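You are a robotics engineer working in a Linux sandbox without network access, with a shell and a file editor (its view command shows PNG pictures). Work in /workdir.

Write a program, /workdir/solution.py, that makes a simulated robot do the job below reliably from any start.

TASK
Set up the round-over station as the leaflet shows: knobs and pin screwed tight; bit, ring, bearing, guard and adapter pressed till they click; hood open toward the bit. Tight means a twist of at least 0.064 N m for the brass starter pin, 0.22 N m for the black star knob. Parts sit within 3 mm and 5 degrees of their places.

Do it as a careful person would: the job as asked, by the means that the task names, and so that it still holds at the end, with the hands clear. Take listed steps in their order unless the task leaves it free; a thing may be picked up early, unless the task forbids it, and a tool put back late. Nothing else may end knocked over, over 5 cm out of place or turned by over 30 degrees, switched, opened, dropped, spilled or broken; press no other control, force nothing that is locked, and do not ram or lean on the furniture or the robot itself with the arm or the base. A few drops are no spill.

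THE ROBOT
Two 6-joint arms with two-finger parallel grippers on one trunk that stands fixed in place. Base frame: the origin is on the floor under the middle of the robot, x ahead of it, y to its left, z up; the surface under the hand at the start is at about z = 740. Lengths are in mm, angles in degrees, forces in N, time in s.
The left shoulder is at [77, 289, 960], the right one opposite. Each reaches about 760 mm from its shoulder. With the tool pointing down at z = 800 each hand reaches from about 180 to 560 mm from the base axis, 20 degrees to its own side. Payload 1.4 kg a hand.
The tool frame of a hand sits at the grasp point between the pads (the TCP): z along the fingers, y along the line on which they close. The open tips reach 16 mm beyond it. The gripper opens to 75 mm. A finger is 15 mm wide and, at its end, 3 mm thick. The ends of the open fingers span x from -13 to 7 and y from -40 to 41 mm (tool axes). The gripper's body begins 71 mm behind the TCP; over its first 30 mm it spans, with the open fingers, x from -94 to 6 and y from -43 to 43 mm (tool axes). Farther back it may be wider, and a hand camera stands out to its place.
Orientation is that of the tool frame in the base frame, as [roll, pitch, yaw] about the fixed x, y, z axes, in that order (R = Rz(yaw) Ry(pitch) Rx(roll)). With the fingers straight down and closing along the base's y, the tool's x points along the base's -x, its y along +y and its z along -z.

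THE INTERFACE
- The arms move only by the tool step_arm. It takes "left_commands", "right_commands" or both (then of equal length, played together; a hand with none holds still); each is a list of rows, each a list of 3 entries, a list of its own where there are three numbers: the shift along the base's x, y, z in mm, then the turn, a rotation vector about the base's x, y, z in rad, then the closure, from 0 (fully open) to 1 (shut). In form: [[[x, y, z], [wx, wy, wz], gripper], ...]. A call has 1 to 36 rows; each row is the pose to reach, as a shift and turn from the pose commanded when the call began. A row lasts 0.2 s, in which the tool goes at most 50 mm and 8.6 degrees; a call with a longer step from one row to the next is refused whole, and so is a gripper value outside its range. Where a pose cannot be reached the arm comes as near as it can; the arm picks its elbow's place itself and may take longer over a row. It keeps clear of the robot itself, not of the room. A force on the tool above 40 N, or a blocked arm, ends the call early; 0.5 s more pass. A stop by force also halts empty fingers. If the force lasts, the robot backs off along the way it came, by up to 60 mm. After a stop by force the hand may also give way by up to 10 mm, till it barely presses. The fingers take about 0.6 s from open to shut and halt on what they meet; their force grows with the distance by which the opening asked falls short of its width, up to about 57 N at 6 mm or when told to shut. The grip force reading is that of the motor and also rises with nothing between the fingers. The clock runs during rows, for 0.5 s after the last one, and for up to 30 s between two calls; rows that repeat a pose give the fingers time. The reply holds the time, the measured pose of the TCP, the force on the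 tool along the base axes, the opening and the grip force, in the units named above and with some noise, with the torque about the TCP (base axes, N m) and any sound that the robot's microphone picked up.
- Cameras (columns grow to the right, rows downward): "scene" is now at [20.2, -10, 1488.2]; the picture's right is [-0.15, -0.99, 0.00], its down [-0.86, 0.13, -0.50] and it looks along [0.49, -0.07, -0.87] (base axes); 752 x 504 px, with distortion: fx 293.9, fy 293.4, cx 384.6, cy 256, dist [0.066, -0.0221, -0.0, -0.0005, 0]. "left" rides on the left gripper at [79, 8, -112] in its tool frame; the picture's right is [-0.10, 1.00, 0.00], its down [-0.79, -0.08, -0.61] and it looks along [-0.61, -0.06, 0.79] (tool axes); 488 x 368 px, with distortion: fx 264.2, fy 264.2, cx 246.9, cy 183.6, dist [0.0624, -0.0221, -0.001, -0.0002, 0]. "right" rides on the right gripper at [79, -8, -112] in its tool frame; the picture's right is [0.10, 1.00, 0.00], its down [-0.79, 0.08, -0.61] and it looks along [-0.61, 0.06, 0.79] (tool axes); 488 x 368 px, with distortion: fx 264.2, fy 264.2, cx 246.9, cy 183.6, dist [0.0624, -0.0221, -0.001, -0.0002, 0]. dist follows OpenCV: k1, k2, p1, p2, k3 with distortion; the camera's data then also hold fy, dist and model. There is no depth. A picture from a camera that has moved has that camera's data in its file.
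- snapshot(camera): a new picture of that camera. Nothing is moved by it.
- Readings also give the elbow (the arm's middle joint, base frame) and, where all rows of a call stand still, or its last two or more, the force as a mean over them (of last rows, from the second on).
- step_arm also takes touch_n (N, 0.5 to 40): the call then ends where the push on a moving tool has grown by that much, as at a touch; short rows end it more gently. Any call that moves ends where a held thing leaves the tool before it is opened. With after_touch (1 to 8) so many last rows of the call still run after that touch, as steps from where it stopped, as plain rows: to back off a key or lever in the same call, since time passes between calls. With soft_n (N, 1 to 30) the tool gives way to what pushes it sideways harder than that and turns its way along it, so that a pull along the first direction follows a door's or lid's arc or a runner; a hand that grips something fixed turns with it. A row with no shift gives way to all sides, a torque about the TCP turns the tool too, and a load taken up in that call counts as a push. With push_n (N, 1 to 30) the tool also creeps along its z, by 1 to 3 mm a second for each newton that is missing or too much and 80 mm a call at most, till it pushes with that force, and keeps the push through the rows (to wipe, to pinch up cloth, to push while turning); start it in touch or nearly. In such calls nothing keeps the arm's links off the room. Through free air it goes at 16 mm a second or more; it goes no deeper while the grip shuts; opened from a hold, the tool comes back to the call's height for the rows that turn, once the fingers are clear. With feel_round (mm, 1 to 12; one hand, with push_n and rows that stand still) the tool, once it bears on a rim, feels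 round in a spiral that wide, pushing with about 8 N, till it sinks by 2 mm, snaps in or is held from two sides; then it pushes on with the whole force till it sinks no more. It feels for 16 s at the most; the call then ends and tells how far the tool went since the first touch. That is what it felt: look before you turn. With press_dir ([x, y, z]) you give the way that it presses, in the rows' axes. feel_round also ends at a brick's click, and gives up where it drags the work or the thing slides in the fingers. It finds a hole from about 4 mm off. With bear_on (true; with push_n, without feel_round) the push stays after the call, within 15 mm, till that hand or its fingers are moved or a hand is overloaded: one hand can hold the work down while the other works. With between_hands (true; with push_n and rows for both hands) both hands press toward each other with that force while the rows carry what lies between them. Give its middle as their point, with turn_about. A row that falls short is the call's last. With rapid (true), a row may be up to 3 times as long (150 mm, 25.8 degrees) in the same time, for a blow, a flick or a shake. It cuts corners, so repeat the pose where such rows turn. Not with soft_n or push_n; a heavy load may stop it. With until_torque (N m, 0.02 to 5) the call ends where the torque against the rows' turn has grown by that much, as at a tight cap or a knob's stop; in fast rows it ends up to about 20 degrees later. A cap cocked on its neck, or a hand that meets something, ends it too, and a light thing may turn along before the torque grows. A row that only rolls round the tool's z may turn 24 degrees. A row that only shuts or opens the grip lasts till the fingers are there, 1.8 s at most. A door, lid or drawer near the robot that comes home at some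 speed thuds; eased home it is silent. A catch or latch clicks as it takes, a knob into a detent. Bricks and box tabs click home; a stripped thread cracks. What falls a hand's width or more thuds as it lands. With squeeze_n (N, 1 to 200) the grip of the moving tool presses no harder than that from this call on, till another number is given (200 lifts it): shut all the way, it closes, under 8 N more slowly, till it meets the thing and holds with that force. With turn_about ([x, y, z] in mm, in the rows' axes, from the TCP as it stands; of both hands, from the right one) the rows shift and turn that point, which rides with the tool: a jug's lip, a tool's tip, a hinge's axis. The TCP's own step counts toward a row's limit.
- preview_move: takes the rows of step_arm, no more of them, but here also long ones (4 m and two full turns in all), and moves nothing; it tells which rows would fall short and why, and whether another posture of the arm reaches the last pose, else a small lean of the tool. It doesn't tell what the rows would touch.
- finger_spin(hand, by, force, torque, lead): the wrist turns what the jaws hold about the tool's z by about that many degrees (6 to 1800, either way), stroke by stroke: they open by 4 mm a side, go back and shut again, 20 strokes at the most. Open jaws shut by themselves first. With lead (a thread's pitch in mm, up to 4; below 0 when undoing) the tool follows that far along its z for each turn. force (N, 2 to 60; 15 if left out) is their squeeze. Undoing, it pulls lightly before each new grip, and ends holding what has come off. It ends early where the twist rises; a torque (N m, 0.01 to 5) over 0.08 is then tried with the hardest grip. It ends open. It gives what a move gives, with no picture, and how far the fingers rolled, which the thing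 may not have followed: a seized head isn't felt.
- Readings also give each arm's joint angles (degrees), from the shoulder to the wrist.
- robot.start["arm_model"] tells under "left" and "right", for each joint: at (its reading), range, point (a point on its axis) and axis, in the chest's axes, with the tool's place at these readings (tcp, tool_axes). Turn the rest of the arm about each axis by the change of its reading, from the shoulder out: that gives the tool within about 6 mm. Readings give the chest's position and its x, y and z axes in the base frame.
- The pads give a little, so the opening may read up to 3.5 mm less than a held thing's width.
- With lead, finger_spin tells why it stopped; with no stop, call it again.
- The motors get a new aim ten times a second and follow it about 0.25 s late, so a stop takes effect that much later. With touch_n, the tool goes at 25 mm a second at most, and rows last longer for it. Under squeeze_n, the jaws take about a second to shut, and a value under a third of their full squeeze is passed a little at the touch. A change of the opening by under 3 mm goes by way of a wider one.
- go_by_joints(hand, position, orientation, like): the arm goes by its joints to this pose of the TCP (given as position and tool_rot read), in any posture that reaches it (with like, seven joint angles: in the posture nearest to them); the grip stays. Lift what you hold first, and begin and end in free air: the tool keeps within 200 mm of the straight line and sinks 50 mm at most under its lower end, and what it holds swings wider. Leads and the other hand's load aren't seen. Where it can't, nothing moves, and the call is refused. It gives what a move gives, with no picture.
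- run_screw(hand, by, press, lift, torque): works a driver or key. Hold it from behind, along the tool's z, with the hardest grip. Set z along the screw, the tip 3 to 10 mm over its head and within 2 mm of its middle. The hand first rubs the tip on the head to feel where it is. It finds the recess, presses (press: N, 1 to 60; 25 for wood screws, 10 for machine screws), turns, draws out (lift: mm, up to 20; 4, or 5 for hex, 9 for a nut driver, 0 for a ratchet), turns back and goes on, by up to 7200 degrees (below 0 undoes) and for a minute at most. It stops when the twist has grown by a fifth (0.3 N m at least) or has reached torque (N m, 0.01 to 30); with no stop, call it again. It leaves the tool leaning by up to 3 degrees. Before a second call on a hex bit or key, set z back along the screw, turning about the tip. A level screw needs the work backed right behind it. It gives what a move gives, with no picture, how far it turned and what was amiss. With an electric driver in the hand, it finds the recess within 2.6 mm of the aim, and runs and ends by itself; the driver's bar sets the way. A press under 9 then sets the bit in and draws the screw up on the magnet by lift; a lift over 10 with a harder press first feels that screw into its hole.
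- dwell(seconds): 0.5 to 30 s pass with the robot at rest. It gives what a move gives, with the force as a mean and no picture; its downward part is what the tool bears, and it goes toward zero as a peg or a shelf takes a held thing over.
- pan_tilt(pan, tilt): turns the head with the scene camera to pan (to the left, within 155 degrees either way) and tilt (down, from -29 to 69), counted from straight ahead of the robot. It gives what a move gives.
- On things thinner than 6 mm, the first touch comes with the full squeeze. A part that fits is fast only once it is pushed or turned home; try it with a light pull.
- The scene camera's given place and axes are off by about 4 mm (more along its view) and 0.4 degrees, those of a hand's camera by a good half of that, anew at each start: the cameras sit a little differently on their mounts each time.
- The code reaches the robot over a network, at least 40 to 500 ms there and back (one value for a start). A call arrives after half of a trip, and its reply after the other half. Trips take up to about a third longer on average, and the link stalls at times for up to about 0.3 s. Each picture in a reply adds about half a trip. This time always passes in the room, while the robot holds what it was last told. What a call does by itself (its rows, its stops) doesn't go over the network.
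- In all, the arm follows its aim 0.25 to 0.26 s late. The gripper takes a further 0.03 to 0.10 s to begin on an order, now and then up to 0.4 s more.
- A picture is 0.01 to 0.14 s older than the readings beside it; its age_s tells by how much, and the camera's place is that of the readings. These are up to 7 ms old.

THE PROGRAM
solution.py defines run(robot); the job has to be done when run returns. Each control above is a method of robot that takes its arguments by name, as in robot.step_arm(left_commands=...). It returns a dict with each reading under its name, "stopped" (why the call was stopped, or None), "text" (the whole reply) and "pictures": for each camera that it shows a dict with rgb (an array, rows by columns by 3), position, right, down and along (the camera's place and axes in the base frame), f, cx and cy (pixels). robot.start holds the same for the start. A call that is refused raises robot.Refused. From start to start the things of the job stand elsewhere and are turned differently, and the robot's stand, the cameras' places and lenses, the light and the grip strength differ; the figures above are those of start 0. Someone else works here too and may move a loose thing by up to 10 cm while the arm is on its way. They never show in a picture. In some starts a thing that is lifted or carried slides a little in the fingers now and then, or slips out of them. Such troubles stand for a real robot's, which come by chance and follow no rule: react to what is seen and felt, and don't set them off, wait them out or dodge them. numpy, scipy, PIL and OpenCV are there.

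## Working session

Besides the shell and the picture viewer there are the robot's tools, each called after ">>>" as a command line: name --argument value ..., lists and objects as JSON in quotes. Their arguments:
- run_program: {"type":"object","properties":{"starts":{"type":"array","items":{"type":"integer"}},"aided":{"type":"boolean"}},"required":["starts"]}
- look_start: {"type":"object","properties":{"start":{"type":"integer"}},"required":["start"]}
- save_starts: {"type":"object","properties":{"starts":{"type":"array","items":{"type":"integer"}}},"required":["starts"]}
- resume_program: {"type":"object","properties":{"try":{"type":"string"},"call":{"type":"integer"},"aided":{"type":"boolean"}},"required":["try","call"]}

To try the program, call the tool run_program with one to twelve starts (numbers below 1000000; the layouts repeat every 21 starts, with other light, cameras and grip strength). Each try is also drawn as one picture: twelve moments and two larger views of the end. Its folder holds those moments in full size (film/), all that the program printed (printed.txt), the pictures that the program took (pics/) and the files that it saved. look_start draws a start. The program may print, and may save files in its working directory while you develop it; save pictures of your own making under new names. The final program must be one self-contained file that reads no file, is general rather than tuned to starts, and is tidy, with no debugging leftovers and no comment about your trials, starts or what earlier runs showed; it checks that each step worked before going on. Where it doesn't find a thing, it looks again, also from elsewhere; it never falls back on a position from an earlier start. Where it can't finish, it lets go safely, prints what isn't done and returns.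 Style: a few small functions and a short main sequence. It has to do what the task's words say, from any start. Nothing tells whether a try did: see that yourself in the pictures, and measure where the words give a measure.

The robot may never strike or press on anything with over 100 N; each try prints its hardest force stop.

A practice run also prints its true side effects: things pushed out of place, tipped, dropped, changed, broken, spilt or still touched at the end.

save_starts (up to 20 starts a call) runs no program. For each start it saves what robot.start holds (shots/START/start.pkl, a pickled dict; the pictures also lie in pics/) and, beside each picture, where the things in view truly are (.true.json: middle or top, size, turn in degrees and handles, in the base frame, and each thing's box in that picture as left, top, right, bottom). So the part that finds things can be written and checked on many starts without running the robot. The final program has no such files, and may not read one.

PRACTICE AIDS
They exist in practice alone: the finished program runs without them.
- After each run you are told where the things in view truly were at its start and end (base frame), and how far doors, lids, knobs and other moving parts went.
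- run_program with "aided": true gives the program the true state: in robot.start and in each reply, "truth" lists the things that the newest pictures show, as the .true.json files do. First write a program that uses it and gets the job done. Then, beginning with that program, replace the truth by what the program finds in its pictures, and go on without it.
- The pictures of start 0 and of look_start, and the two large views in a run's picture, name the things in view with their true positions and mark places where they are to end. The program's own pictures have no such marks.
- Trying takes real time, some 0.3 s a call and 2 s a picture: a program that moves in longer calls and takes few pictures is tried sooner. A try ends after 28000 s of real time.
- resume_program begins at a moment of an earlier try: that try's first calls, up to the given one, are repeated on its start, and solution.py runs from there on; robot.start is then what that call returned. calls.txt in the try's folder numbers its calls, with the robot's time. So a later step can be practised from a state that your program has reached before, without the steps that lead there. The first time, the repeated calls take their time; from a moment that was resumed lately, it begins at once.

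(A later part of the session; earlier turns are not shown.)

```bash
cd /workdir; cat src/s1_shapes.py src/s2_kin.py
```

```text
"""Sets up the round-over station as its leaflet shows.

Every thing has a small solid model. Its edges are fitted to each picture, and one
Kalman filter joins these fits to the places of the things, the seat of a part in the
fingers and the errors of the arms and cameras. Lengths are in mm, angles in rad.
"""
from collections import namedtuple
from contextlib import suppress
from functools import lru_cache, partial
from itertools import product

import cv2
import numpy as np
from numpy.linalg import inv, norm
from scipy.ndimage import grey_closing
from scipy.spatial import ConvexHull
from scipy.spatial.transform import Rotation

TABLE, NOWHERE = 740.0, -1000.0
HANDS = ("left", "right")
DEG = np.pi / 180


class Trouble(Exception):
    """A step did not work."""


class Lost(Trouble):
    """A part is not where it was thought to be."""


# ---------------------------------------------------------------- poses

def pose(shift=(0, 0, 0), turn=(0, 0, 0)):
    T = np.eye(4)
    T[:3, :3], T[:3, 3] = Rotation.from_rotvec(turn).as_matrix(), shift
    return T


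def at(x=0.0, y=0.0, z=0.0, yaw=0.0):
    return pose((x, y, z), (0, 0, yaw))


def moved(T, step):
    """T shifted and turned about its own origin, along the base axes."""
    out = pose(T[:3, 3] + step[:3], step[3:])
    out[:3, :3] = out[:3, :3] @ T[:3, :3]
    return out


def step_between(A, B):
    """The step for which moved(A, step) is B."""
    return np.r_[B[:3, 3] - A[:3, 3], Rotation.from_matrix(B[:3, :3] @ A[:3, :3].T).as_rotvec()]


def distance(A, B, lever=100):
    """How far two poses differ, with their turn counted at the end of a lever."""
    return norm(step_between(A, B) * np.repeat((1, lever), 3))


def carry(T, points):
    return points @ T[:3, :3].T + T[:3, 3]


def adjoint(T):
    R = T[:3, :3]
    return np.block([[R, np.cross(T[:3, 3], R.T).T], [np.zeros((3, 3)), R]])


def yaw_of(T):
    return np.arctan2(T[1, 0], T[0, 0])


def tilt_of(T):
    return np.arccos(np.clip(T[2, 2], -1, 1))


def degrees(first, last, gap):
    return np.arange(first, last + .1, gap) * DEG


def unit(v):
    return v / (norm(v, axis=-1, keepdims=True) + 1e-12)


# ---------------------------------------------------------------- solids

def line(a, b, gap=3.0):
    """Samples (place and direction) of a straight edge."""
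    a, b = np.array(a, float), np.array(b, float)
    length = norm(b - a)
    n = int(max(1, min(length / gap, 8 + length / 10)))
    return np.c_[a + np.outer((np.arange(n) + .5) / n, b - a), np.tile(unit(b - a), (n, 1))]


def loop(outline, z):
    corners = np.c_[outline, np.full(len(outline), z)]
    return np.vstack([line(a, b) for a, b in zip(corners, np.roll(corners, -1, 0))])


def circle(x, y, r, z):
    a = np.linspace(0, 2 * np.pi, int(10 + 2 * r), endpoint=False)
    return np.c_[x + r * np.cos(a), y + r * np.sin(a), z + 0 * a, -np.sin(a), np.cos(a), 0 * a]


class Solid:
    """A convex piece with its colour, its edges, upright bores (x, y, radius) and a rounded side (outline, low, high)."""

    def __init__(self, corners, colour, edges=(), bores=(), barrel=None):
        self.corners = np.array(corners, float)
        self.colour, self.bores, self.barrel = colour, bores, barrel
        self.edges = np.vstack([*edges, np.zeros((0, 6))])
        hull = ConvexHull(self.corners)
        self.planes = np.unique(hull.equations.round(5), axis=0)
        self.volume = hull.volume - sum(np.pi * r * r for _, _, r in bores) * np.ptp(self.corners[:, 2])
        self.middle = (self.corners.max(0) + self.corners.min(0)) / 2
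        self.radius = norm(self.corners - self.middle, axis=1).max()

    def edges_from(self, eye):
        """The edges, with the two flanks of a rounded side as that eye sees them."""
        if not self.barrel:
            return self.edges
        outline, low, high = self.barrel
        bearings = np.angle((outline - eye[:2]) @ (1, 1j) / ((self.middle - eye)[:2] @ (1, 1j)))
        flanks = outline[[bearings.argmin(), bearings.argmax()]]
        return np.vstack([self.edges] + [line((*p, low), (*p, high), 2) for p in flanks])


def slab(outline, low, high):
    return [(*p, z) for p in outline for z in (low, high)]


def rectangle(x0, x1, y0, y1):
    return [(x0, y0), (x1, y0), (x1, y1), (x0, y1)]


def box(x0, x1, y0, y1, low, high, colour, bores=(), marks=()):
    outline = rectangle(x0, x1, y0, y1)
    edges = [loop(outline, low), loop(outline, high), *marks]
    edges += [line((*p, low), (*p, high)) for p in outline] + [circle(*b, high) for b in bores]
    return Solid(slab(outline, low, high), colour, edges, bores)


def rod(r, low, high, colour, bore=0, x=0, y=0, top=None):
    rims = [circle(x, y, r, low), circle(x, y, top or r, high)]
    bores, barrel = [(x, y, bore)] if bore else [], (rims[0][:, :2], low, high)
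    return Solid(np.vstack(rims)[:, :3], colour, rims + [circle(*b, high) for b in bores], bores, barrel)


def disc(r):
    return circle(0, 0, r, 0)[:, :2]


METAL = (np.nan,) * 3
WHITE, BLACK, DARK, GREY = (175, 182, 185), (25, 26, 29), (48, 50, 53), (58, 65, 72)
WOOD, BOARD, BRASS, SLATE = (165, 145, 110), (115, 88, 58), (120, 92, 34), (105, 115, 120)
YELLOW, ORANGE, RED, BLUE = (158, 128, 32), (175, 82, 30), (152, 51, 46), (31, 58, 112)
CHERRY = (145, 100, 72)


def plate_shape():
    """From the middle of the recess, at the top; x points away from the robot."""
    arrow = [(0, 110.3), (-6.9, 96.1), (-2.2, 96.1), (-2.2, 76.8), (2.2, 76.8), (2.2, 96.1), (6.9, 96.1)]
    marks = [circle(x, y, 4, 0) for x in (-62.5, 133.5) for y in (-137.8, 137.8)]
    marks += [loop(np.add(arrow, (-54.5, 0)), 0), circle(0, 0, 28, -6.4)]
    foot = rectangle(-74.3, 144.8, -149.5, 149.5)
    return [box(-74.6, 145.1, -149.8, 149.8, -6.4, 0, WHITE, [(0, 0, 28), (-50, -64.9, 3.1)], marks),
            Solid(slab(foot, -39.8, -6.4), BLACK, [loop(foot, -39.8)], [(0, 0, 28)]),
            Solid(slab(disc(28), -30, -6.4), BLACK, [circle(0, 0, 21.7, -6.4)], [(0, 0, 21.7)]),
            rod(12.2, -30, -11.4, METAL, 5.6),
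            rod(3, 0, 15.5, METAL, x=68, y=100), rod(3, 0, 15.5, METAL, x=68, y=-100)]


def holder_shape():
    return [box(-120, 120, -80, 80, 0, 18, WOOD, [(-95, 48, 6.9), (-95, 0, 3.5)]),
            rod(21, 18, 26, CHERRY, x=23, y=40), rod(6, 18, 23.2, CHERRY, x=-95, y=-48),
            box(40.2, 54.2, -62.2, -18.2, 18, 38, CHERRY),
            *[box(92.3, 106.3, y - 30, y + 30, 18, 46, CHERRY) for y in (-41, 41)],
            *[rod(2.5, 18, 26, METAL, x=-41, y=y) for y in (-40, 40)]]


def bit_shape():
    solids = [rod(6.35, 0, 25.4, METAL), rod(2.9, 40.3, 49.2, METAL)]
    angles = np.array([-85, -65, -45, -25, -5, 15, 35, 55, 78]) * DEG
    radii = np.array([11.3, 11.5, 12.1, 13.8, 15.9, 16.2, 16.2, 16.2, 16.2])
    for side in (1, -1):
        rim = side * np.c_[radii * np.cos(angles), radii * np.sin(angles)]
        edges = [line((*p, z), (*q, z)) for k, z in ((1, 25.4), (1, 33.6), (.6, 40.3))
                 for p, q in zip(k * rim[:-1], k * rim[1:])] + [line((*rim[-1], 25.4), (*rim[-1], 33.6), 2)]
        rim = np.vstack([rim, -rim[:1]])
        solids += [Solid(slab(rim, 25.4, 33.6), YELLOW, edges, barrel=(rim, 25.4, 33.6)),
                   Solid(slab(.6 * rim, 33.6, 40.3), YELLOW)]
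    return solids


def ring_shape():
    """Its underside has a bevel."""
    rims = [circle(0, 0, r, z) for r, z in ((27.9, 6.15), (27.9, 1.5), (26.7, 0), (17.9, 0), (17.9, 6.6))]
    return [Solid(np.vstack(rims)[:, :3], RED, rims, [(0, 0, 17.9)], (disc(27.9), 1.5, 6.15))]


def knob_shape():
    a = np.linspace(0, 2 * np.pi, 40, endpoint=False)
    star = np.c_[np.cos(a), np.sin(a)] * (14.55 + 2.55 * np.cos(5 * a))[:, None]
    edges = [loop(star, 41.4), loop(star, 55.5), circle(0, 0, 3.5, 55.5)]
    lobes = [Solid(slab(np.roll(star, 3 - 8 * i, 0)[:7], 41.4, 55.5), DARK) for i in range(5)]
    return [rod(8.7, 0, 41.4, DARK), Solid(slab(disc(12), 41.4, 55.5), DARK, edges), *lobes]


def fence_shape():
    """From the middle between its two holes, at the underside."""
    bridge = [line((x, -29.7, z), (x, 29.7, z)) for x in (16.6, 26.4) for z in (0, 5.7)]
    solids = [box(-58.4, -40.5, -140, 140, 28.4, 49.9, METAL),
              Solid(slab(rectangle(16.6, 26.4, -29.7, 29.7), 0, 5.7), METAL, bridge)]
    for s in (-1, 1):
        solids += [box(-58.4, -40.5, s * 22.2, s * 140, 0, 28.4, BOARD),
                   box(-40.5, 26.4, s * 29.7, s * 140, 0, 5.7, METAL, [(0, s * 100, 3.3)])]
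        solids += [rod(2.95, 49.9, 58.9, METAL, x=-49.4, y=s * y) for y in (14, 72, 112)]
    return solids


def hood_shape():
    """Open toward -x."""
    outer, inner = rectangle(-28, 28, -29.4, 29.4), rectangle(-28, 24.5, -25.9, 25.9)
    edges = [loop(outer, 35), loop(outer + inner[::-1], 1.5), line((*inner[0], 32.4), (*inner[3], 32.4))]
    edges += [line((*p, 1.5), (*p, 35)) for p in outer] + [line((*p, 1.5), (*p, 32.4)) for p in inner[::3]]
    walls = rectangle(-28, 28, -29.4, -25.9), rectangle(-28, 28, 25.9, 29.4), rectangle(24.5, 28, -29.4, 29.4)
    return [Solid(slab(outer, 32.4, 35), GREY, edges), rod(16.1, 37, 53.7, GREY, 12.7),
            *[Solid(slab(wall, 0, 32.4), GREY) for wall in walls]]


def feather_shape():
    """From the middle between its two holes, at the underside of the bar; so is the guard."""
    sides = [y - k for y in 27.6 - 5.65 * np.arange(11) for k in (0, 3.1)]
    edges = [line((-18.4, y, -7), (-18.4, y + 5.6, -27.7), 7) for y in sides]
    edges += [line((-18.4, y + 5.6, -27.7), (-18.4, y + 2.5, -27.7)) for y in sides[::2]]
    comb = [(x, y + k, z) for x in (-18.4, -10) for y in sides[::21] for k, z in ((0, -7), (5.6, -27.7))]
    return [box(-9.2, 8, -33.5, 33.5, 0, 9.7, YELLOW, [(0, -20, 3.1), (0, 20, 3.1)]), Solid(comb, YELLOW, edges),
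            box(-18.4, -9.2, -33.5, 33.5, -7, 9.7, YELLOW), box(-9, 8.2, -11.3, 11.3, 9.2, 27, YELLOW)]


def guard_shape():
    return [box(-9.9, 8, -25.2, 25.2, 0, 17.7, ORANGE, [(0, -14, 3.1), (0, 14, 3.1)]),
            box(-51, -9.9, -25.4, 25.4, 0, 3.7, ORANGE), box(-54, -51, -25.4, 25.4, -19.4, 3.7, ORANGE)]


def leaflet_shape():
    corners = np.array([(0, -210, 0), (0, 210, 0), (149, 210, 258), (149, -210, 258)], float)
    edges = [line(a, b) for a, b in zip(corners, np.roll(corners, -1, 0))]
    return [Solid([*corners, *(corners + (3, 0, 0))], WHITE, edges)]


def finger_shape(side):
    """One finger in the tool frame, with the gripper shut."""
    sections = [[(front, side * outer, z), (back, side * inner, z), (front, side * inner, z),
                 (back, side * (.3 * inner + .7 * outer), z)]
                for z, front, back, inner, outer in ((16, 5.1, -4, 0, 2.95), (8, 6.25, -12.5, 0, 3.55),
                                                     (-9, 5, -25.6, .3, 7.3), (-26, 6.4, -42.8, 1.8, 12.5),
                                                     (-44, 6.2, -56, 2, 20.4), (-72, 8, -85, 2, 27))]
    solids = []
    for i, (a, b) in enumerate(zip(sections, sections[1:])):
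        edges = [line(a[k], b[k], 1.5) for k in (0, 1) if i < 4] + ([line(a[2], a[0], .9)] if i == 0 else [])
        solids.append(Solid(a + b, (55, 55, 60), edges))
    return solids


SHAPES = {
    "table": [Solid(slab(rectangle(100, 950, -620, 900), -20, 0), SLATE)],
    "stand": [Solid(slab(rectangle(-90, 186, -425, 425), 830, 890), BLACK)],
    "plate": plate_shape(), "leaflet": leaflet_shape(), "holder": holder_shape(),
    "bit": bit_shape(), "ring": ring_shape(),
    "pin": [rod(6.8, -.2, 29.6, BRASS, top=6.2), rod(2.6, -7.4, -.2, BRASS)],
    "bearing": [rod(9.7, .2, 7.4, METAL, 8.5), rod(8.5, .2, 7.4, DARK, 4.8), rod(4.8, .2, 7.4, METAL)],
    "knob": knob_shape(), "featherboard": feather_shape(), "guard": guard_shape(),
    "fence": fence_shape(), "hood": hood_shape(),
    "adapter": [rod(19.6, 0, 20.3, BLUE), rod(17.2, 20.3, 44.9, BLUE, 13.3)],
    "palm": [Solid(slab(rectangle(-94, 10, -68, 68), -101, -55), DARK)],
}
FINGERS = {side: finger_shape(side) for side in (-1, 1)}
ON_HOLDER = {
    "bit": at(-95, 48, 4), "pin": at(-95, 0, 18), "bearing": at(-95, -48, 23.2), "ring": at(23, 40, 26),
    "left knob": at(-41, 40, 18, -.31), "right knob": at(-41, -40, 18, -.31), "guard": at(47.2, -40.2, 38),
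    "left featherboard": at(99.3, 41, 46), "right featherboard": at(99.3, -41, 46),
}
ROUND, FLAT = ("bit", "ring", "bearing", "pin", "knob", "adapter"), ("ring", "bearing")


def kind_of(name):
    return name.split()[-1]


def corners_of(name):
    return np.vstack([solid.corners for solid in SHAPES[kind_of(name)]])


def centre_of(name):
    solids = SHAPES[kind_of(name)]
    return np.average([solid.middle for solid in solids], 0, [solid.volume for solid in solids])


@lru_cache
def stances(kind):
    """The poses in which a part rests steadily on a level surface, with its centre over the origin."""
    spins, found = degrees(0, 330 * (kind == "bit"), 30), []
    points = np.vstack([carry(at(yaw=spin), corners_of(kind) - centre_of(kind)) for spin in spins])
    rocked = np.c_[np.cos(degrees(0, 330, 30)), np.sin(degrees(0, 330, 30)), np.full(12, 2.5)]
    up = lambda T: tilt_of(T) if kind in ROUND else T[2, :3]
    for *normal, depth in sorted(ConvexHull(points).equations, key=lambda plane: -plane[3]):
        T = pose((0, 0, -depth), Rotation.align_vectors([(0, 0, -1)], [normal])[0].as_rotvec())
        steady = (points @ T[:3, :3].T @ unit(rocked).T).min(0).max() < depth + .1
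        if steady and (kind not in FLAT or T[2, 2] > -.3) and all(norm(up(T) - up(other)) > .3 for other in found):
            found.append(T @ at(*-centre_of(kind)))
    return found


# ---------------------------------------------------------------- the arms' joints

JOINT_ZERO = np.array([0, 0, 90, 90, 90, 0]) * DEG
JOINT_RANGE = np.array([(-140, 165), (-80, 112), (33, 170), (-83, 83), (6, 174), (-119, 119)]) * DEG
DOWN = np.diag([-1.0, 1, -1, 1])


def side_of(hand):
    return 1 if hand == "left" else -1


def other_than(hand):
    return HANDS[hand == "left"]


def chain(hand, q):
    """The tool's pose, and each joint's place and axis, at these joint angles."""
    s = side_of(hand)
    places = np.array([(60, 0, 919), (80, 0, 960), (80, 0, 1224), (325, 0, 1284), (325, 0, 1210), (325, 0, 1175.)])
    places[:, 1] = 300 * s
    axes = np.array([(0, 0, -s), (0, 1, 0), (0, 1, 0), (0, 1, 0), (s, 0, 0), (0, 0, s)], float)
    turns = Rotation.from_rotvec(axes * (q - JOINT_ZERO)[:, None]).as_matrix()
    T, links = np.eye(4), []
    for place, turn in zip(places, turns):
        T[:3, 3] += T[:3, :3] @ (place - turn @ place)
        T[:3, :3] = T[:3, :3] @ turn
        link = T.copy()
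        link[:3, 3] = carry(T, place)
        links.append(link)
    T[:3, 3] = carry(T, np.array([281, 300 * s, 1043.7]))
    links = np.array(links)
    return T @ DOWN, links, np.einsum("nij,nj->ni", links[:, :3, :3], axes)


def joint_jacobian(T, links, axes):
    return np.vstack([np.cross(axes, T[:3, 3] - links[:, :3, 3]).T, axes.T])


def joints_for(hand, T):
    """The joint angles of tool poses with the elbow up; out of reach, they leave their range."""
    s, R = side_of(hand), (T @ DOWN)[..., :3, :3]
    x, y, z = (T[..., :3, 3] + R @ (44, 0, 166.3) - (60, 300 * s, 960)).T
    swing = np.arctan2(y, x)
    wrist = Rotation.from_rotvec(swing[..., None] * (0, 0, -1)) * Rotation.from_matrix(R)
    slope, lean, roll = wrist.as_euler("YXZ").T
    u, v = np.hypot(x, y) + 74 * np.sin(slope) - 20, z + 74 * np.cos(slope)
    upper, fore, kink = 264, np.hypot(245, 60), np.arctan2(245, 60)
    bend = np.arccos(np.clip((u * u + v * v - upper ** 2 - fore ** 2) / (2 * upper * fore), -1, 1))
    shoulder = np.arctan2(u, v) - np.arctan2(fore * np.sin(bend), upper + fore * np.cos(bend))
    q = np.array([-s * swing, shoulder, bend - kink, slope - shoulder - bend + kink, s * lean, s * roll])
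    return JOINT_ZERO + q.T


def joint_room(q):
    return np.minimum(q - JOINT_RANGE[:, 0], JOINT_RANGE[:, 1] - q).min(-1)


def error_basis(hand, q):
    """How a misplaced link, or a joint that sags under the arm's weight, moves the tool."""
    T, links, axes = chain(hand, q)
    columns = [adjoint(at(*-T[:3, 3]) @ link) for link in (at(*links[0, :3, 3]), *links)]
    masses = np.array([0, 1.5, 1.0, .4, .4, .9])
    centres = (links[:, :3, 3] + np.vstack([links[1:, :3, 3], T[:3, 3]])) / 2
    loads = [axes[j] @ np.cross(masses[j:] @ (centres[j:] - links[j, :3, 3]), (0, 0, -.01)) for j in range(1, 5)]
    return np.hstack(columns + [joint_jacobian(T, links, axes)[:, 1:5] * loads])


ARM_DOUBT = np.r_[np.tile([1.5] * 3 + [.6 * DEG] * 3, 7), np.array([.1, .1, .4, .4]) * DEG]
```

```bash
cd /workdir; cat src/s3_world.py
```

```text
# ---------------------------------------------------------------- what is known of the room

def doubt(across, up, tilt, yaw):
    """Standard deviations of a pose, from mm and degrees."""
    return np.array([across, across, up, tilt * DEG, tilt * DEG, yaw * DEG])


SLACK = doubt(.6, .6, .15, .15)
STANDING, LYING, SEATED = doubt(10, .3, .1, 7), doubt(8, 1, 4, 8), doubt(.25, .25, .3, .6)
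NUDGED, SLID, LEANING = doubt(4, 1, 1, 4), doubt(3, 3, 6, 3), doubt(4, 3, 12, 8)
SEEN = .45


class World:
    """Kalman filter. A frame rests on its parent: the base (None), a thing or a hand."""

    def __init__(self):
        self.x, self.P = np.zeros(0), np.zeros((0, 0))
        self.slots, self.rest, self.parent, self.spin = {}, {}, {}, {}
        self.read, self.basis, self.opening = {}, {}, {}
        self.things = []
        for hand in HANDS:
            self.forget(hand + " arm", ARM_DOUBT)
            self.forget(hand + " slack", SLACK)
        self.put("table", None, at(z=TABLE), np.zeros(6))
        self.put("stand", None, at(), np.zeros(6))

    def saved(self):
        return {key: value.copy() for key, value in vars(self).items()}

    def restore(self, state):
        self.__dict__ = {key: value.copy() for key, value in state.items()}

    def forget(self, key, sigma):
        if key not in self.slots:
            self.slots[key] = len(self.x) + np.arange(len(sigma))
            self.x, self.P = np.pad(self.x, (0, len(sigma))), np.pad(self.P, (0, len(sigma)))
        i = self.slots[key]
        self.x[i] = self.P[i] = self.P[:, i] = 0
        self.loosen(key, sigma)

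    def loosen(self, key, sigma):
        """Add doubt; that about a thing counts along the base axes."""
        i = self.slots[key]
        axes = np.kron(np.eye(2), self.pose(key)[:3, :3]) if key in self.things else np.eye(len(i))
        self.P[np.ix_(i, i)] += axes.T * np.square(sigma) @ axes

    def put(self, name, parent, rest, sigma):
        self.parent[name], self.rest[name] = parent, rest
        if kind_of(name) in SHAPES and name not in self.things:
            self.things.append(name)
        self.forget(name, sigma)

    def attach(self, name, parent, sigma):
        """Leave a thing where it is, and let it follow another frame from now on."""
        self.put(name, parent, inv(self.pose(parent)) @ self.pose(name), sigma)

    def respin(self, name, angle, sigma):
        """Turn a round part's model within its frame."""
        self.spin[name] = self.spin.get(name, 0) + angle
        self.loosen(name, sigma)

    def may_tip(self, name, sigma):
        """Add the doubt that a held part has turned between the pads."""
        i, pads = self.slots[name], self.pose(self.parent[name]) @ at(z=9)
        twist = adjoint(inv(self.pose(name)) @ pads)[:, 4] * sigma
        self.P[np.ix_(i, i)] += np.outer(twist, twist)

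    def note_arm(self, hand, read, q):
        if hand in self.read:
            kept = np.exp(-distance(self.read[hand], read, 200) / 150)
            i = self.slots[hand + " slack"]
            self.x[i] *= kept
            self.P[i] *= kept
            self.P[:, i] *= kept
            self.loosen(hand + " slack", SLACK * np.sqrt(1 - kept ** 2))
        self.read[hand], self.basis[hand] = read, error_basis(hand, q)

    def arm_error(self, hand, basis):
        return basis @ self.x[self.slots[hand + " arm"]] + self.x[self.slots[hand + " slack"]]

    def pose(self, name):
        if name is None:
            return np.eye(4)
        if name in HANDS:
            return moved(self.read[name], self.arm_error(name, self.basis[name]))
        return self.pose(self.parent[name]) @ self.rest[name] @ pose(*np.split(self.x[self.slots[name]], 2))

    def jacobian(self, name):
        """The twist of a frame about the base's origin for each entry of the state."""
        if name is None:
            return np.zeros((6, len(self.x)))
        if name in HANDS:
            J, about = self.jacobian(None), adjoint(at(*self.pose(name)[:3, 3]))
            J[:, self.slots[name + " arm"]], J[:, self.slots[name + " slack"]] = about @ self.basis[name], about
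            return J
        J = self.jacobian(self.parent[name])
        J[:, self.slots[name]] = adjoint(self.pose(name))
        return J

    def family(self, name):
        """A thing and all that rests on it."""
        return [name] + [n for child in self.things if self.parent[child] == name for n in self.family(child)]

    def root(self, name):
        return self.root(self.parent[name]) if self.parent[name] in self.things else name

    def pieces(self, name):
        """The solids of a thing or of a hand's fingers, with their poses."""
        T = self.pose(name)
        if name in HANDS:
            return [(T @ at(y=side * self.opening[name] / 2), FINGERS[side]) for side in (-1, 1)]
        return [(T @ at(yaw=self.spin.get(name, 0)), SHAPES[kind_of(name)])]

    def scene(self, without=()):
        palms = [(self.pose(hand), SHAPES["palm"]) for hand in HANDS if hand not in without]
        return palms + [p for name in (*self.things, *HANDS) if name not in without for p in self.pieces(name)]


def cast(pieces, eye, rays):
    """Distance, colour and upward part of the normal where each ray first meets a solid."""
    depth, colour, up = np.full(len(rays), np.inf), np.full((len(rays), 3), np.nan), np.zeros(len(rays))
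    for T, solids in pieces:
        start, ways = carry(inv(T), eye), rays @ T[:3, :3]
        for solid in solids:
            centre = solid.middle - start
            k = np.flatnonzero(centre @ centre - (ways @ centre) ** 2 < solid.radius ** 2)
            if not len(k):
                continue
            normals = solid.planes[:, :3]
            closing = ways[k] @ normals.T + 1e-9
            reach = -(normals @ start + solid.planes[:, 3]) / closing
            entries = np.where(closing < 0, reach, -np.inf)
            enter, leave = entries.max(1), np.where(closing > 0, reach, np.inf).min(1)
            rising = (normals @ T[2, :3])[entries.argmax(1)]
            for x, y, r in solid.bores:
                flat = ways[k, :2]
                off = start[:2] + flat * enter[:, None] - (x, y)
                a, b, c = (flat * flat).sum(1) + 1e-12, (off * flat).sum(1), (off * off).sum(1) - r * r
                enter = np.where(c < 0, enter + (np.sqrt(np.maximum(b * b - a * c, 0)) - b) / a, enter)
                rising = np.where(c < 0, 0, rising)
            hit = (0 < enter) & (enter < np.minimum(leave, depth[k]))
            depth[k[hit]], colour[k[hit]], up[k[hit]] = enter[hit], solid.colour, rising[hit]
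    return depth, colour, up


def clearance(pieces, points):
    """How far each point stays from the solids at least, up to 40 mm."""
    gaps = np.full(len(points), 40.0)
    for T, solids in pieces:
        corners, local = np.vstack([solid.corners for solid in solids]), carry(inv(T), points)
        near = np.flatnonzero(((local > corners.min(0) - 40) & (local < corners.max(0) + 40)).all(1))
        for solid in solids if len(near) else ():
            k = near[((local[near] - solid.middle) ** 2).sum(1) < (solid.radius + 40) ** 2]
            outside = (local[k] @ solid.planes[:, :3].T + solid.planes[:, 3]).max(1)
            for x, y, r in solid.bores:
                outside = np.maximum(outside, r - norm(local[k, :2] - (x, y), axis=1))
            gaps[k] = np.minimum(gaps[k], outside)
    return gaps


def gaps_at(pieces, poses, points, margins=0):
    """The clearance of a body with these points, at each of some poses."""
    placed = points @ poses[:, :3, :3].transpose(0, 2, 1) + poses[:, None, :3, 3]
    return (clearance(pieces, placed.reshape(-1, 3)).reshape(len(poses), len(points)) - margins).min(1)


# ---------------------------------------------------------------- pictures

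def camera_pose(picture):
    axes = np.array([picture["right"], picture["down"], picture["along"]]).T
    return pose(picture["position"], Rotation.from_matrix(axes).as_rotvec())


class Picture:
    def __init__(self, data, camera):
        self.frame, self.rgb, self.fields = camera + " camera", data["rgb"].astype(np.float32), {}
        self.size = np.array(self.rgb.shape[1::-1])
        self.f, self.c = np.array([data["f"], data["fy"]]), np.array([data["cx"], data["cy"]])
        self.dist = np.array(data["dist"], float)
        smooth = cv2.GaussianBlur(self.rgb, (0, 0), .7)
        gx, gy = cv2.Sobel(smooth, -1, 1, 0, scale=.25), cv2.Sobel(smooth, -1, 0, 1, scale=.25)
        scale = 1 / (np.sqrt((gx * gx + gy * gy).sum(2, keepdims=True)) + 20)
        gx, gy = gx * scale, gy * scale
        self.gradients = np.dstack([gx, gy, (gx * gx - gy * gy).sum(2), 2 * (gx * gy).sum(2)])

    def pixels(self, points):
        """Where points in the camera's frame show."""
        z = np.maximum(points[..., 2], 1e-3)
        x, y = np.clip(points[..., 0] / z, -1.7, 1.7), np.clip(points[..., 1] / z, -1.2, 1.2)
        k1, k2, p1, p2, k3 = self.dist
        r = x * x + y * y
        gain = 1 + r * (k1 + r * (k2 + r * k3)) + 2 * (p1 * y + p2 * x)
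        return np.stack([x * gain + p2 * r, y * gain + p1 * r], -1) * self.f + self.c

    def rays(self, pixels):
        K = np.array([[self.f[0], 0, self.c[0]], [0, self.f[1], self.c[1]], [0, 0, 1]])
        flat = cv2.undistortPoints(pixels.reshape(-1, 1, 2), K, self.dist).reshape(-1, 2)
        return unit(np.c_[flat, np.ones(len(flat))])

    def inside(self, pixels):
        return ((pixels > 3) & (pixels < self.size - 4)).all(-1)

    def response(self, pixels, edges, blur):
        """How well the picture's gradients suit the edges, for each set of pixel places."""
        if blur not in self.fields:
            field = cv2.GaussianBlur(self.gradients, (0, 0), blur) * np.sqrt(1 + blur ** 2 / 2, dtype=np.float32)
            field[[0, -1]] = field[:, [0, -1]] = 0
            self.fields[blur] = field.reshape(-1, 8)
        u, v = np.clip(pixels + .5, 0, self.size - 1).astype(np.int32).T
        n, step = edges.normals, edges.steps
        plain = np.where(step.any(1), .3, 1)
        wanted = np.c_[step * n[:, :1], step * n[:, 1:], plain * (n[:, 0] ** 2 - n[:, 1] ** 2), plain * 2 * n.prod(1)]
        found = self.fields[blur].take((v * self.size[0] + u).T, axis=0)
        return found.reshape(len(found), -1) @ wanted.astype(np.float32).ravel()

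    def profiles(self, edges, reach):
        """The contrast across each edge, in steps of half a pixel."""
        offsets = np.arange(-reach - 1, reach + 1.1, .5)
        along = edges.normals[:, ::-1] * (1, -1)
        across = edges.pixels[:, None] + offsets[:, None] * edges.normals[:, None]
        rgb = sum(cv2.remap(self.rgb, (across + k * along[:, None]).astype(np.float32), None, cv2.INTER_CUBIC,
                            borderMode=cv2.BORDER_REPLICATE) for k in (-.8, 0, .8)) / 3
        change = (rgb[:, 4:] + rgb[:, 3:-1] - rgb[:, :-4] - rgb[:, 1:-3]) / 3
        size, agreed = norm(change, axis=2), np.einsum("nsc,nc->ns", change, edges.steps)
        agreed = np.maximum(agreed, 0) * np.clip(1.4 * agreed / (size + 1e-6), 0, 1)
        return np.where(edges.steps.any(1)[:, None], agreed, size), offsets[2:-2]


def nearest_peaks(profiles, offsets, expected, width):
    """For each edge, the offset and weight of the clearest contrast near the expected offset."""
    middle = profiles[:, 1:-1]
    peak = (middle >= profiles[:, :-2]) & (middle > profiles[:, 2:]) & (middle > 4)
    worth = peak * middle / (middle + 15) * np.exp(-.5 * ((offsets[1:-1] - expected[:, None]) / width) ** 2)
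    i, j = np.arange(len(worth)), worth.argmax(1)
    a, b, c = profiles[i, j], profiles[i, j + 1], profiles[i, j + 2]
    found = worth[i, j] > 0
    return found * (offsets[j + 1] + .25 * (a - c) / np.minimum(a - 2 * b + c, -1e-6)), found * b / (b + 15)


class Edges:
    """The edge samples of some things that a picture should show."""

    def __init__(self, world, picture, names, blockers, most=2000):
        camera = world.pose(picture.frame)
        eye, into = camera[:3, 3], inv(camera)
        parts = [(i, into @ T, solid.edges_from(carry(inv(T), eye)))
                 for i, name in enumerate(names) for T, solids in world.pieces(name) for solid in solids]
        self.owners = np.concatenate([np.full(len(e), i) for i, _, e in parts])
        self.points = np.vstack([carry(T, e[:, :3]) for _, T, e in parts])
        ways = np.vstack([e[:, 3:] @ T[:3, :3].T for _, T, e in parts])
        self.pixels = picture.pixels(self.points)
        along = picture.pixels(self.points + .5 * ways) - self.pixels
        self.normals, self.steps = unit(along)[:, ::-1] * (1, -1), np.zeros_like(ways)
        depth = self.points[:, 2]
        self.keep((depth > 30) & picture.inside(self.pixels) & (norm(along, axis=1) * depth > .1 * picture.f[0]))
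        self.thin(3 * most)
        if len(self.points):
            self.drop_hidden(picture, camera, blockers)
        self.thin(most)

    def keep(self, which):
        self.__dict__ = {key: value[which] for key, value in vars(self).items()}

    def thin(self, most):
        self.keep(np.random.default_rng(0).permutation(len(self.points))[:most])

    def drop_hidden(self, picture, camera, blockers):
        """Also notes the change of colour across an edge, where the model can tell it."""
        beside = [picture.rays(self.pixels + k * self.normals) for k in (1.3, -1.3)]
        rays = np.vstack([unit(self.points), *beside]) @ camera[:3, :3].T
        depth, colour, up = (a.reshape(3, len(self.points), -1) for a in cast(blockers, camera[:3, 3], rays))
        lit = colour * (.8 + .2 * up)
        step = np.nan_to_num(lit[1] - lit[2]) * (colour[1] != colour[2]).any(1, keepdims=True)
        self.steps = unit(step) * (norm(step, axis=1, keepdims=True) > 35)
        self.keep((depth[..., 0] + [[1], [12], [12]] > norm(self.points, axis=1)).all(0))

    def flow(self, picture):
        """Pixel motion for a twist of the samples in the camera's frame."""
        x, y, z = self.points.T
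        shift = np.moveaxis(np.array([[z, 0 * z, -x], [0 * z, z, -y]]) / z ** 2, 2, 0) * picture.f[:, None]
        return np.concatenate([shift, np.cross(self.points[:, None], shift)], axis=2)


# ---------------------------------------------------------------- fitting the models

def relative(world, picture, names):
    """The twists of things in the camera's frame for each entry of the state."""
    into, own = adjoint(inv(world.pose(picture.frame))), world.jacobian(picture.frame)
    return np.vstack([into @ (world.jacobian(name) - own) for name in names])


def align(picture, edges, spread):
    """Random search for the twist, within its covariance, that lays the edges on the picture."""
    rng, flow = np.random.default_rng(0), edges.flow(picture)
    metric, firmness = np.einsum("nij,nik->jk", flow, flow) / len(flow), inv(spread)
    width = np.sqrt(np.trace(metric @ spread))
    if width < 1.2:
        return np.zeros(6)

    def draw(covariance, n):
        return rng.normal(size=(n, 6)) @ np.linalg.cholesky((covariance + covariance.T) / 2).T

    twists = draw(2 * spread, int(np.clip(300 * width, 800, 4000)))
    for blur in [b for b in (6, 4, 3, 2, 1.5) if b < width / 2] + [1.5, 1, 1]:
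        places = edges.pixels + (twists @ flow.reshape(-1, 6).T).reshape(len(twists), -1, 2)
        worth = picture.response(places, edges, blur) - .3 * ((twists @ firmness) * twists).sum(1)
        best = twists[np.argsort(-worth)[:24]]
        steps = draw(inv(firmness + metric / blur ** 2), 600) * rng.uniform(.1, 1, (600, 1))
        twists = np.vstack([best, np.tile(best, (25, 1)) + steps])
    return best[0]


def fit(world, picture, names, least=SEEN):
    """Fit things that move as one. Returns the share of their edges that show as the model says (nan: out of view).

    The filter takes the result in only if the share is at least `least`; else it is 0.
    """
    start = world.x.copy()
    edges = Edges(world, picture, names, world.scene(), 300)
    if len(edges.points) < 12:
        return np.nan
    G = relative(world, picture, names[:1])
    far = max(1, norm(edges.points.mean(0)) / 180)
    scatter = adjoint(at(*edges.points.mean(0))) * doubt(.06, .12 * far, .06, .06) * far ** 1.5
    spread = G @ world.P @ G.T + scatter @ scatter.T
    world.x += world.P @ G.T @ np.linalg.solve(spread, align(picture, edges, spread))
    for widths in ((2.5, 2, 1.5, 1), (1, .8, .7)):
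        edges, G = Edges(world, picture, names, world.scene()), relative(world, picture, names)
        if len(edges.points) < 12:
            world.x = start
            return np.nan
        n = len(edges.points)
        A = np.zeros((n, len(names), 6))
        A[np.arange(n), edges.owners] = np.einsum("ni,nij->nj", edges.normals, edges.flow(picture))
        A = A.reshape(n, -1)
        spread = G @ world.P @ G.T + np.kron(np.eye(len(names)), scatter @ scatter.T)
        profiles, offsets = picture.profiles(edges, 2 + int(2 * widths[0]))
        behind, twist = G @ (start - world.x), np.zeros(len(G))
        for width in widths:
            found, weight = nearest_peaks(profiles, offsets, A @ twist, width)
            weight *= np.where(edges.steps.any(1), 1, .6) / (1 + ((found - A @ twist) / (.7 * width)) ** 2) ** 2
            information = A.T @ (A * weight[:, None])
            gain = inv(np.eye(len(G)) + information @ spread)
            pull = gain @ A.T @ (weight * (found - A @ behind))
            twist = behind + spread @ pull
        world.x = start + world.P @ G.T @ pull
    met = (weight > 0) & (abs(found - A @ twist) < 1)
    if met.mean() < least:
        world.x = start
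        return 0.0
    world.P -= world.P @ G.T @ gain @ information @ G @ world.P
    world.P = (world.P + world.P.T) / 2
    return met.mean()


def slips_past(world, name):
    """Whether a part that is held would lie beyond the pads."""
    hand = world.parent[name]
    if hand not in HANDS:
        return False
    jaws = np.array(list(product(range(-8, 6, 2), np.linspace(-.45, .45, 5) * world.opening[hand], range(0, 16, 2))))
    return clearance(world.pieces(name), carry(world.pose(hand), jaws)).min() > 1


def best_fit(world, picture, names, enough, changes):
    """Fit; where the match is weak, try again after each of some changes to the world, and keep the best."""
    before, share = world.saved(), fit(world, picture, names)
    to_beat, after = share + .1, world.saved()
    for change in changes if share < enough else ():
        world.restore(before)
        change()
        other = fit(world, picture, names)
        if other > to_beat and not slips_past(world, names[0]):
            share, to_beat, after = other, other, world.saved()
    world.restore(after)
    return share


def second_thoughts(world, name):
    """Ways in which a thing may have moved: nudged, spun, or slid and tipped in the fingers."""
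    T, hand, spins = world.pose(name), world.parent[name], degrees(0, {"bit": 160, "knob": 60}.get(kind_of(name), 0), 18)
    changes = [partial(world.respin, name, spin, SLID if hand in HANDS else NUDGED) for spin in spins]
    if hand in HANDS:
        pads = world.pose(hand) @ at(z=8)
        slips = [at(z=-slide) for slide in (7, 14, 21)]
        slips += [pads @ pose(turn=(0, tip, 0)) @ inv(pads) for tip in degrees(-36, 36, 18) if tip]
        changes += [partial(world.put, name, hand, inv(world.pose(hand)) @ slip @ T, SLID) for slip in slips]
    return changes + [partial(world.loosen, name, LEANING)] * (hand not in HANDS)


# ---------------------------------------------------------------- searching a picture

def shade(rgb):
    """Hue and brightness, in units of their usual spread."""
    total = rgb.sum(-1, keepdims=True) + 30
    return np.concatenate([(rgb + 10) / total / .045, np.log(total) / .3], -1).astype(np.float32)


def alike(shades, colours):
    return (1 + np.square(shades - shade(colours)).sum(-1) / 6) ** -3


def rendered(world, picture, pieces, pixels):
    """The points, in the camera's frame, and the colours that the model shows at some pixels."""
    camera, rays = world.pose(picture.frame), picture.rays(pixels)
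    depth, colour, _ = cast(pieces, camera[:3, 3], rays @ camera[:3, :3].T)
    return rays * depth[:, None], colour


def compare(world, picture):
    """Note the picture's shades without its colour cast, and how far the known things on the table account for each."""
    u, v = np.meshgrid(*[np.arange(.5, size, 2) for size in picture.size])
    colours = rendered(world, picture, world.scene(), np.c_[u.ravel(), v.ravel()])[1].reshape(*u.shape, 3)
    colours, rgb = colours.repeat(2, 0).repeat(2, 1), cv2.blur(picture.rgb, (2, 2))
    picture.shades = shade(rgb / np.nanmedian((rgb / colours).reshape(-1, 3), axis=0))
    picture.known = np.nan_to_num(alike(picture.shades, colours)) * (colours != SLATE).any(2)


def likeness(picture, points, colours):
    """How much better these colours suit each set of points than those of the known things do; metal may have any."""
    u, v = np.moveaxis(np.clip(picture.pixels(points) + .5, 0, picture.size - 1).astype(np.int32), -1, 0)
    gain = np.nan_to_num(alike(picture.shades[v, u], colours), nan=.4) - .8 * picture.known[v, u]
    return np.maximum(gain.mean(-1), 0)


def looks_of(world, picture, name, others, most):
    """A thing's visible edges, and points on its visible faces with their colours."""
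    own = [piece for member in world.family(name) for piece in world.pieces(member)]
    edges = Edges(world, picture, world.family(name), own + others, most)
    if len(edges.points) < 20:
        return edges, [], []
    pixels = np.array(list(product(*np.linspace(edges.pixels.min(0), edges.pixels.max(0), int(most ** .5)).T)))
    (points, colours), behind = (rendered(world, picture, pieces, pixels) for pieces in (own, others))
    shown = points[:, 2] < behind[0][:, 2]
    return edges, points[shown], colours[shown]


def evidence(world, picture, name):
    """How many of a thing's edges show sharply in the picture, their share, and how far its colours match."""
    edges, points, colours = looks_of(world, picture, name, world.scene(world.family(name)), 900)
    if not len(points):
        return 0, 0, 0
    edges.steps *= 0
    profiles, offsets = picture.profiles(edges, 4)
    sharp = profiles[:, abs(offsets) <= 1].max(1) - np.median(profiles, 1) > 3.5
    return sharp.sum(), sharp.mean(), likeness(picture, points, colours)


def surface(world, name, places):
    """The points that a thing would land on from above at these places."""
    sky = np.array([400, 0, 1e6])
    rays = unit(np.c_[places, np.full(len(places), TABLE)] - sky)
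    depth = cast(world.scene([*world.family(name), *HANDS]), sky, rays)[0]
    return sky + rays * np.minimum(depth, sky[2] - TABLE + 1)[:, None]


def candidates(world, picture, name, area, poses):
    """The likeliest places of a thing that rests in one of these poses. The area also gives their greatest height."""
    camera, found, kept = world.pose(picture.frame), [], []
    xs, ys = np.arange(*area[:2], 6), np.arange(*area[2:4], 6)
    spots = surface(world, name, list(product(xs, ys)))
    spots[:, 2] = grey_closing(spots[:, 2].reshape(len(xs), -1), 4).ravel()
    spots = spots[picture.inside(picture.pixels(carry(inv(camera), spots))) & (spots[:, 2] < area[4])]
    if not len(spots):
        return []
    middle = spots[norm(spots - spots.mean(0), axis=1).argmin()]
    blur = np.clip(round(6 * picture.f[0] / norm(middle - camera[:3, 3])), 2, 6)
    shifts = ((spots - middle) @ camera[:3, :3])[:, None].astype(np.float32)
    for stance in poses:
        world.put(name, None, at(*middle) @ stance, STANDING)
        edges, points, colours = looks_of(world, picture, name, world.pieces("table"), 90)
        if len(points):
            worth = np.concatenate([picture.response(picture.pixels(edges.points + part), edges, blur)
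                                    * likeness(picture, points + part, colours) ** 2
                                    for part in np.array_split(shifts, 1 + len(shifts) // 500)]) / len(edges.points)
            found += [(worth[i], at(*spots[i]) @ stance) for i in np.argsort(-worth)[:20]]
    for _, T in sorted(found, key=lambda pair: -pair[0]):
        if len(kept) < 10 and all(distance(T, other, 60) > 20 for other in kept):
            kept.append(T)
    return kept


Trial = namedtuple("Trial", "worth share fair pose world")


def try_pose(world, picture, name, T, sigma):
    """Fit a thing from a guess, and weigh what speaks for it there. It has to rest on something."""
    before = world.saved()
    world.put(name, None, T, sigma)
    fit(world, picture, world.family(name), 0)
    count, share, colour = evidence(world, picture, name)
    gap = abs(clearance(world.scene(world.family(name)), carry(world.pose(name), thing_points(name))).min())
    worth = count * share ** 3 * colour / (1 + (gap / 6) ** 2) * (.85 if sigma is LEANING else 1)
    trial = Trial(worth, share, share > .68 and colour > .12 and gap < 6, world.pose(name), world.saved())
    world.restore(before)
    return trial


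def tumbled(world, picture, name, T, rng):
    """A part's pose turned at random, and moved along the line of sight until it rests on something."""
    turn, centre = rng.normal(size=3) * (18, 18, 50 if kind_of(name) in ROUND else 18) * DEG, at(*centre_of(name))
    T = T @ centre @ at(yaw=turn[2]) @ pose(turn=(*turn[:2], 0)) @ inv(centre)
    ray = unit((T @ centre)[:3, 3] - world.pose(picture.frame)[:3, 3])
    poses = np.array([at(*ray * depth) @ T for depth in range(-20, 21, 2)])
    return poses[(gaps_at(world.scene(world.family(name)), poses, thing_points(name)) < .7).argmax()]


def search(world, picture, name, area, poses, guesses=(), tumbles=0):
    """Look for a thing all over an area, and at some guessed poses. Returns whether it was found.

    Unless one fits very well, the best ones are also tried tumbled: a part may lean on another.
    """
    before, rng = world.saved(), np.random.default_rng(0)
    world.put(name, None, at(z=NOWHERE), STANDING)
    world.spin[name] = 0
    compare(world, picture)
    trials = [try_pose(world, picture, name, T, STANDING if tilt_of(T) < DEG else LYING)
              for T in (*guesses, *candidates(world, picture, name, area, poses))]
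    for i in range(tumbles):
        trials.sort(key=lambda trial: -trial.worth)
        if trials[0].share < .95:
            T = tumbled(world, picture, name, trials[i % 3 * (2 * i < tumbles)].pose, rng)
            trials.append(try_pose(world, picture, name, T, LEANING))
    fair = [trial for trial in trials if trial.fair]
    world.restore(max(fair, key=lambda trial: trial.worth).world if fair else before)
    return bool(fair)
```

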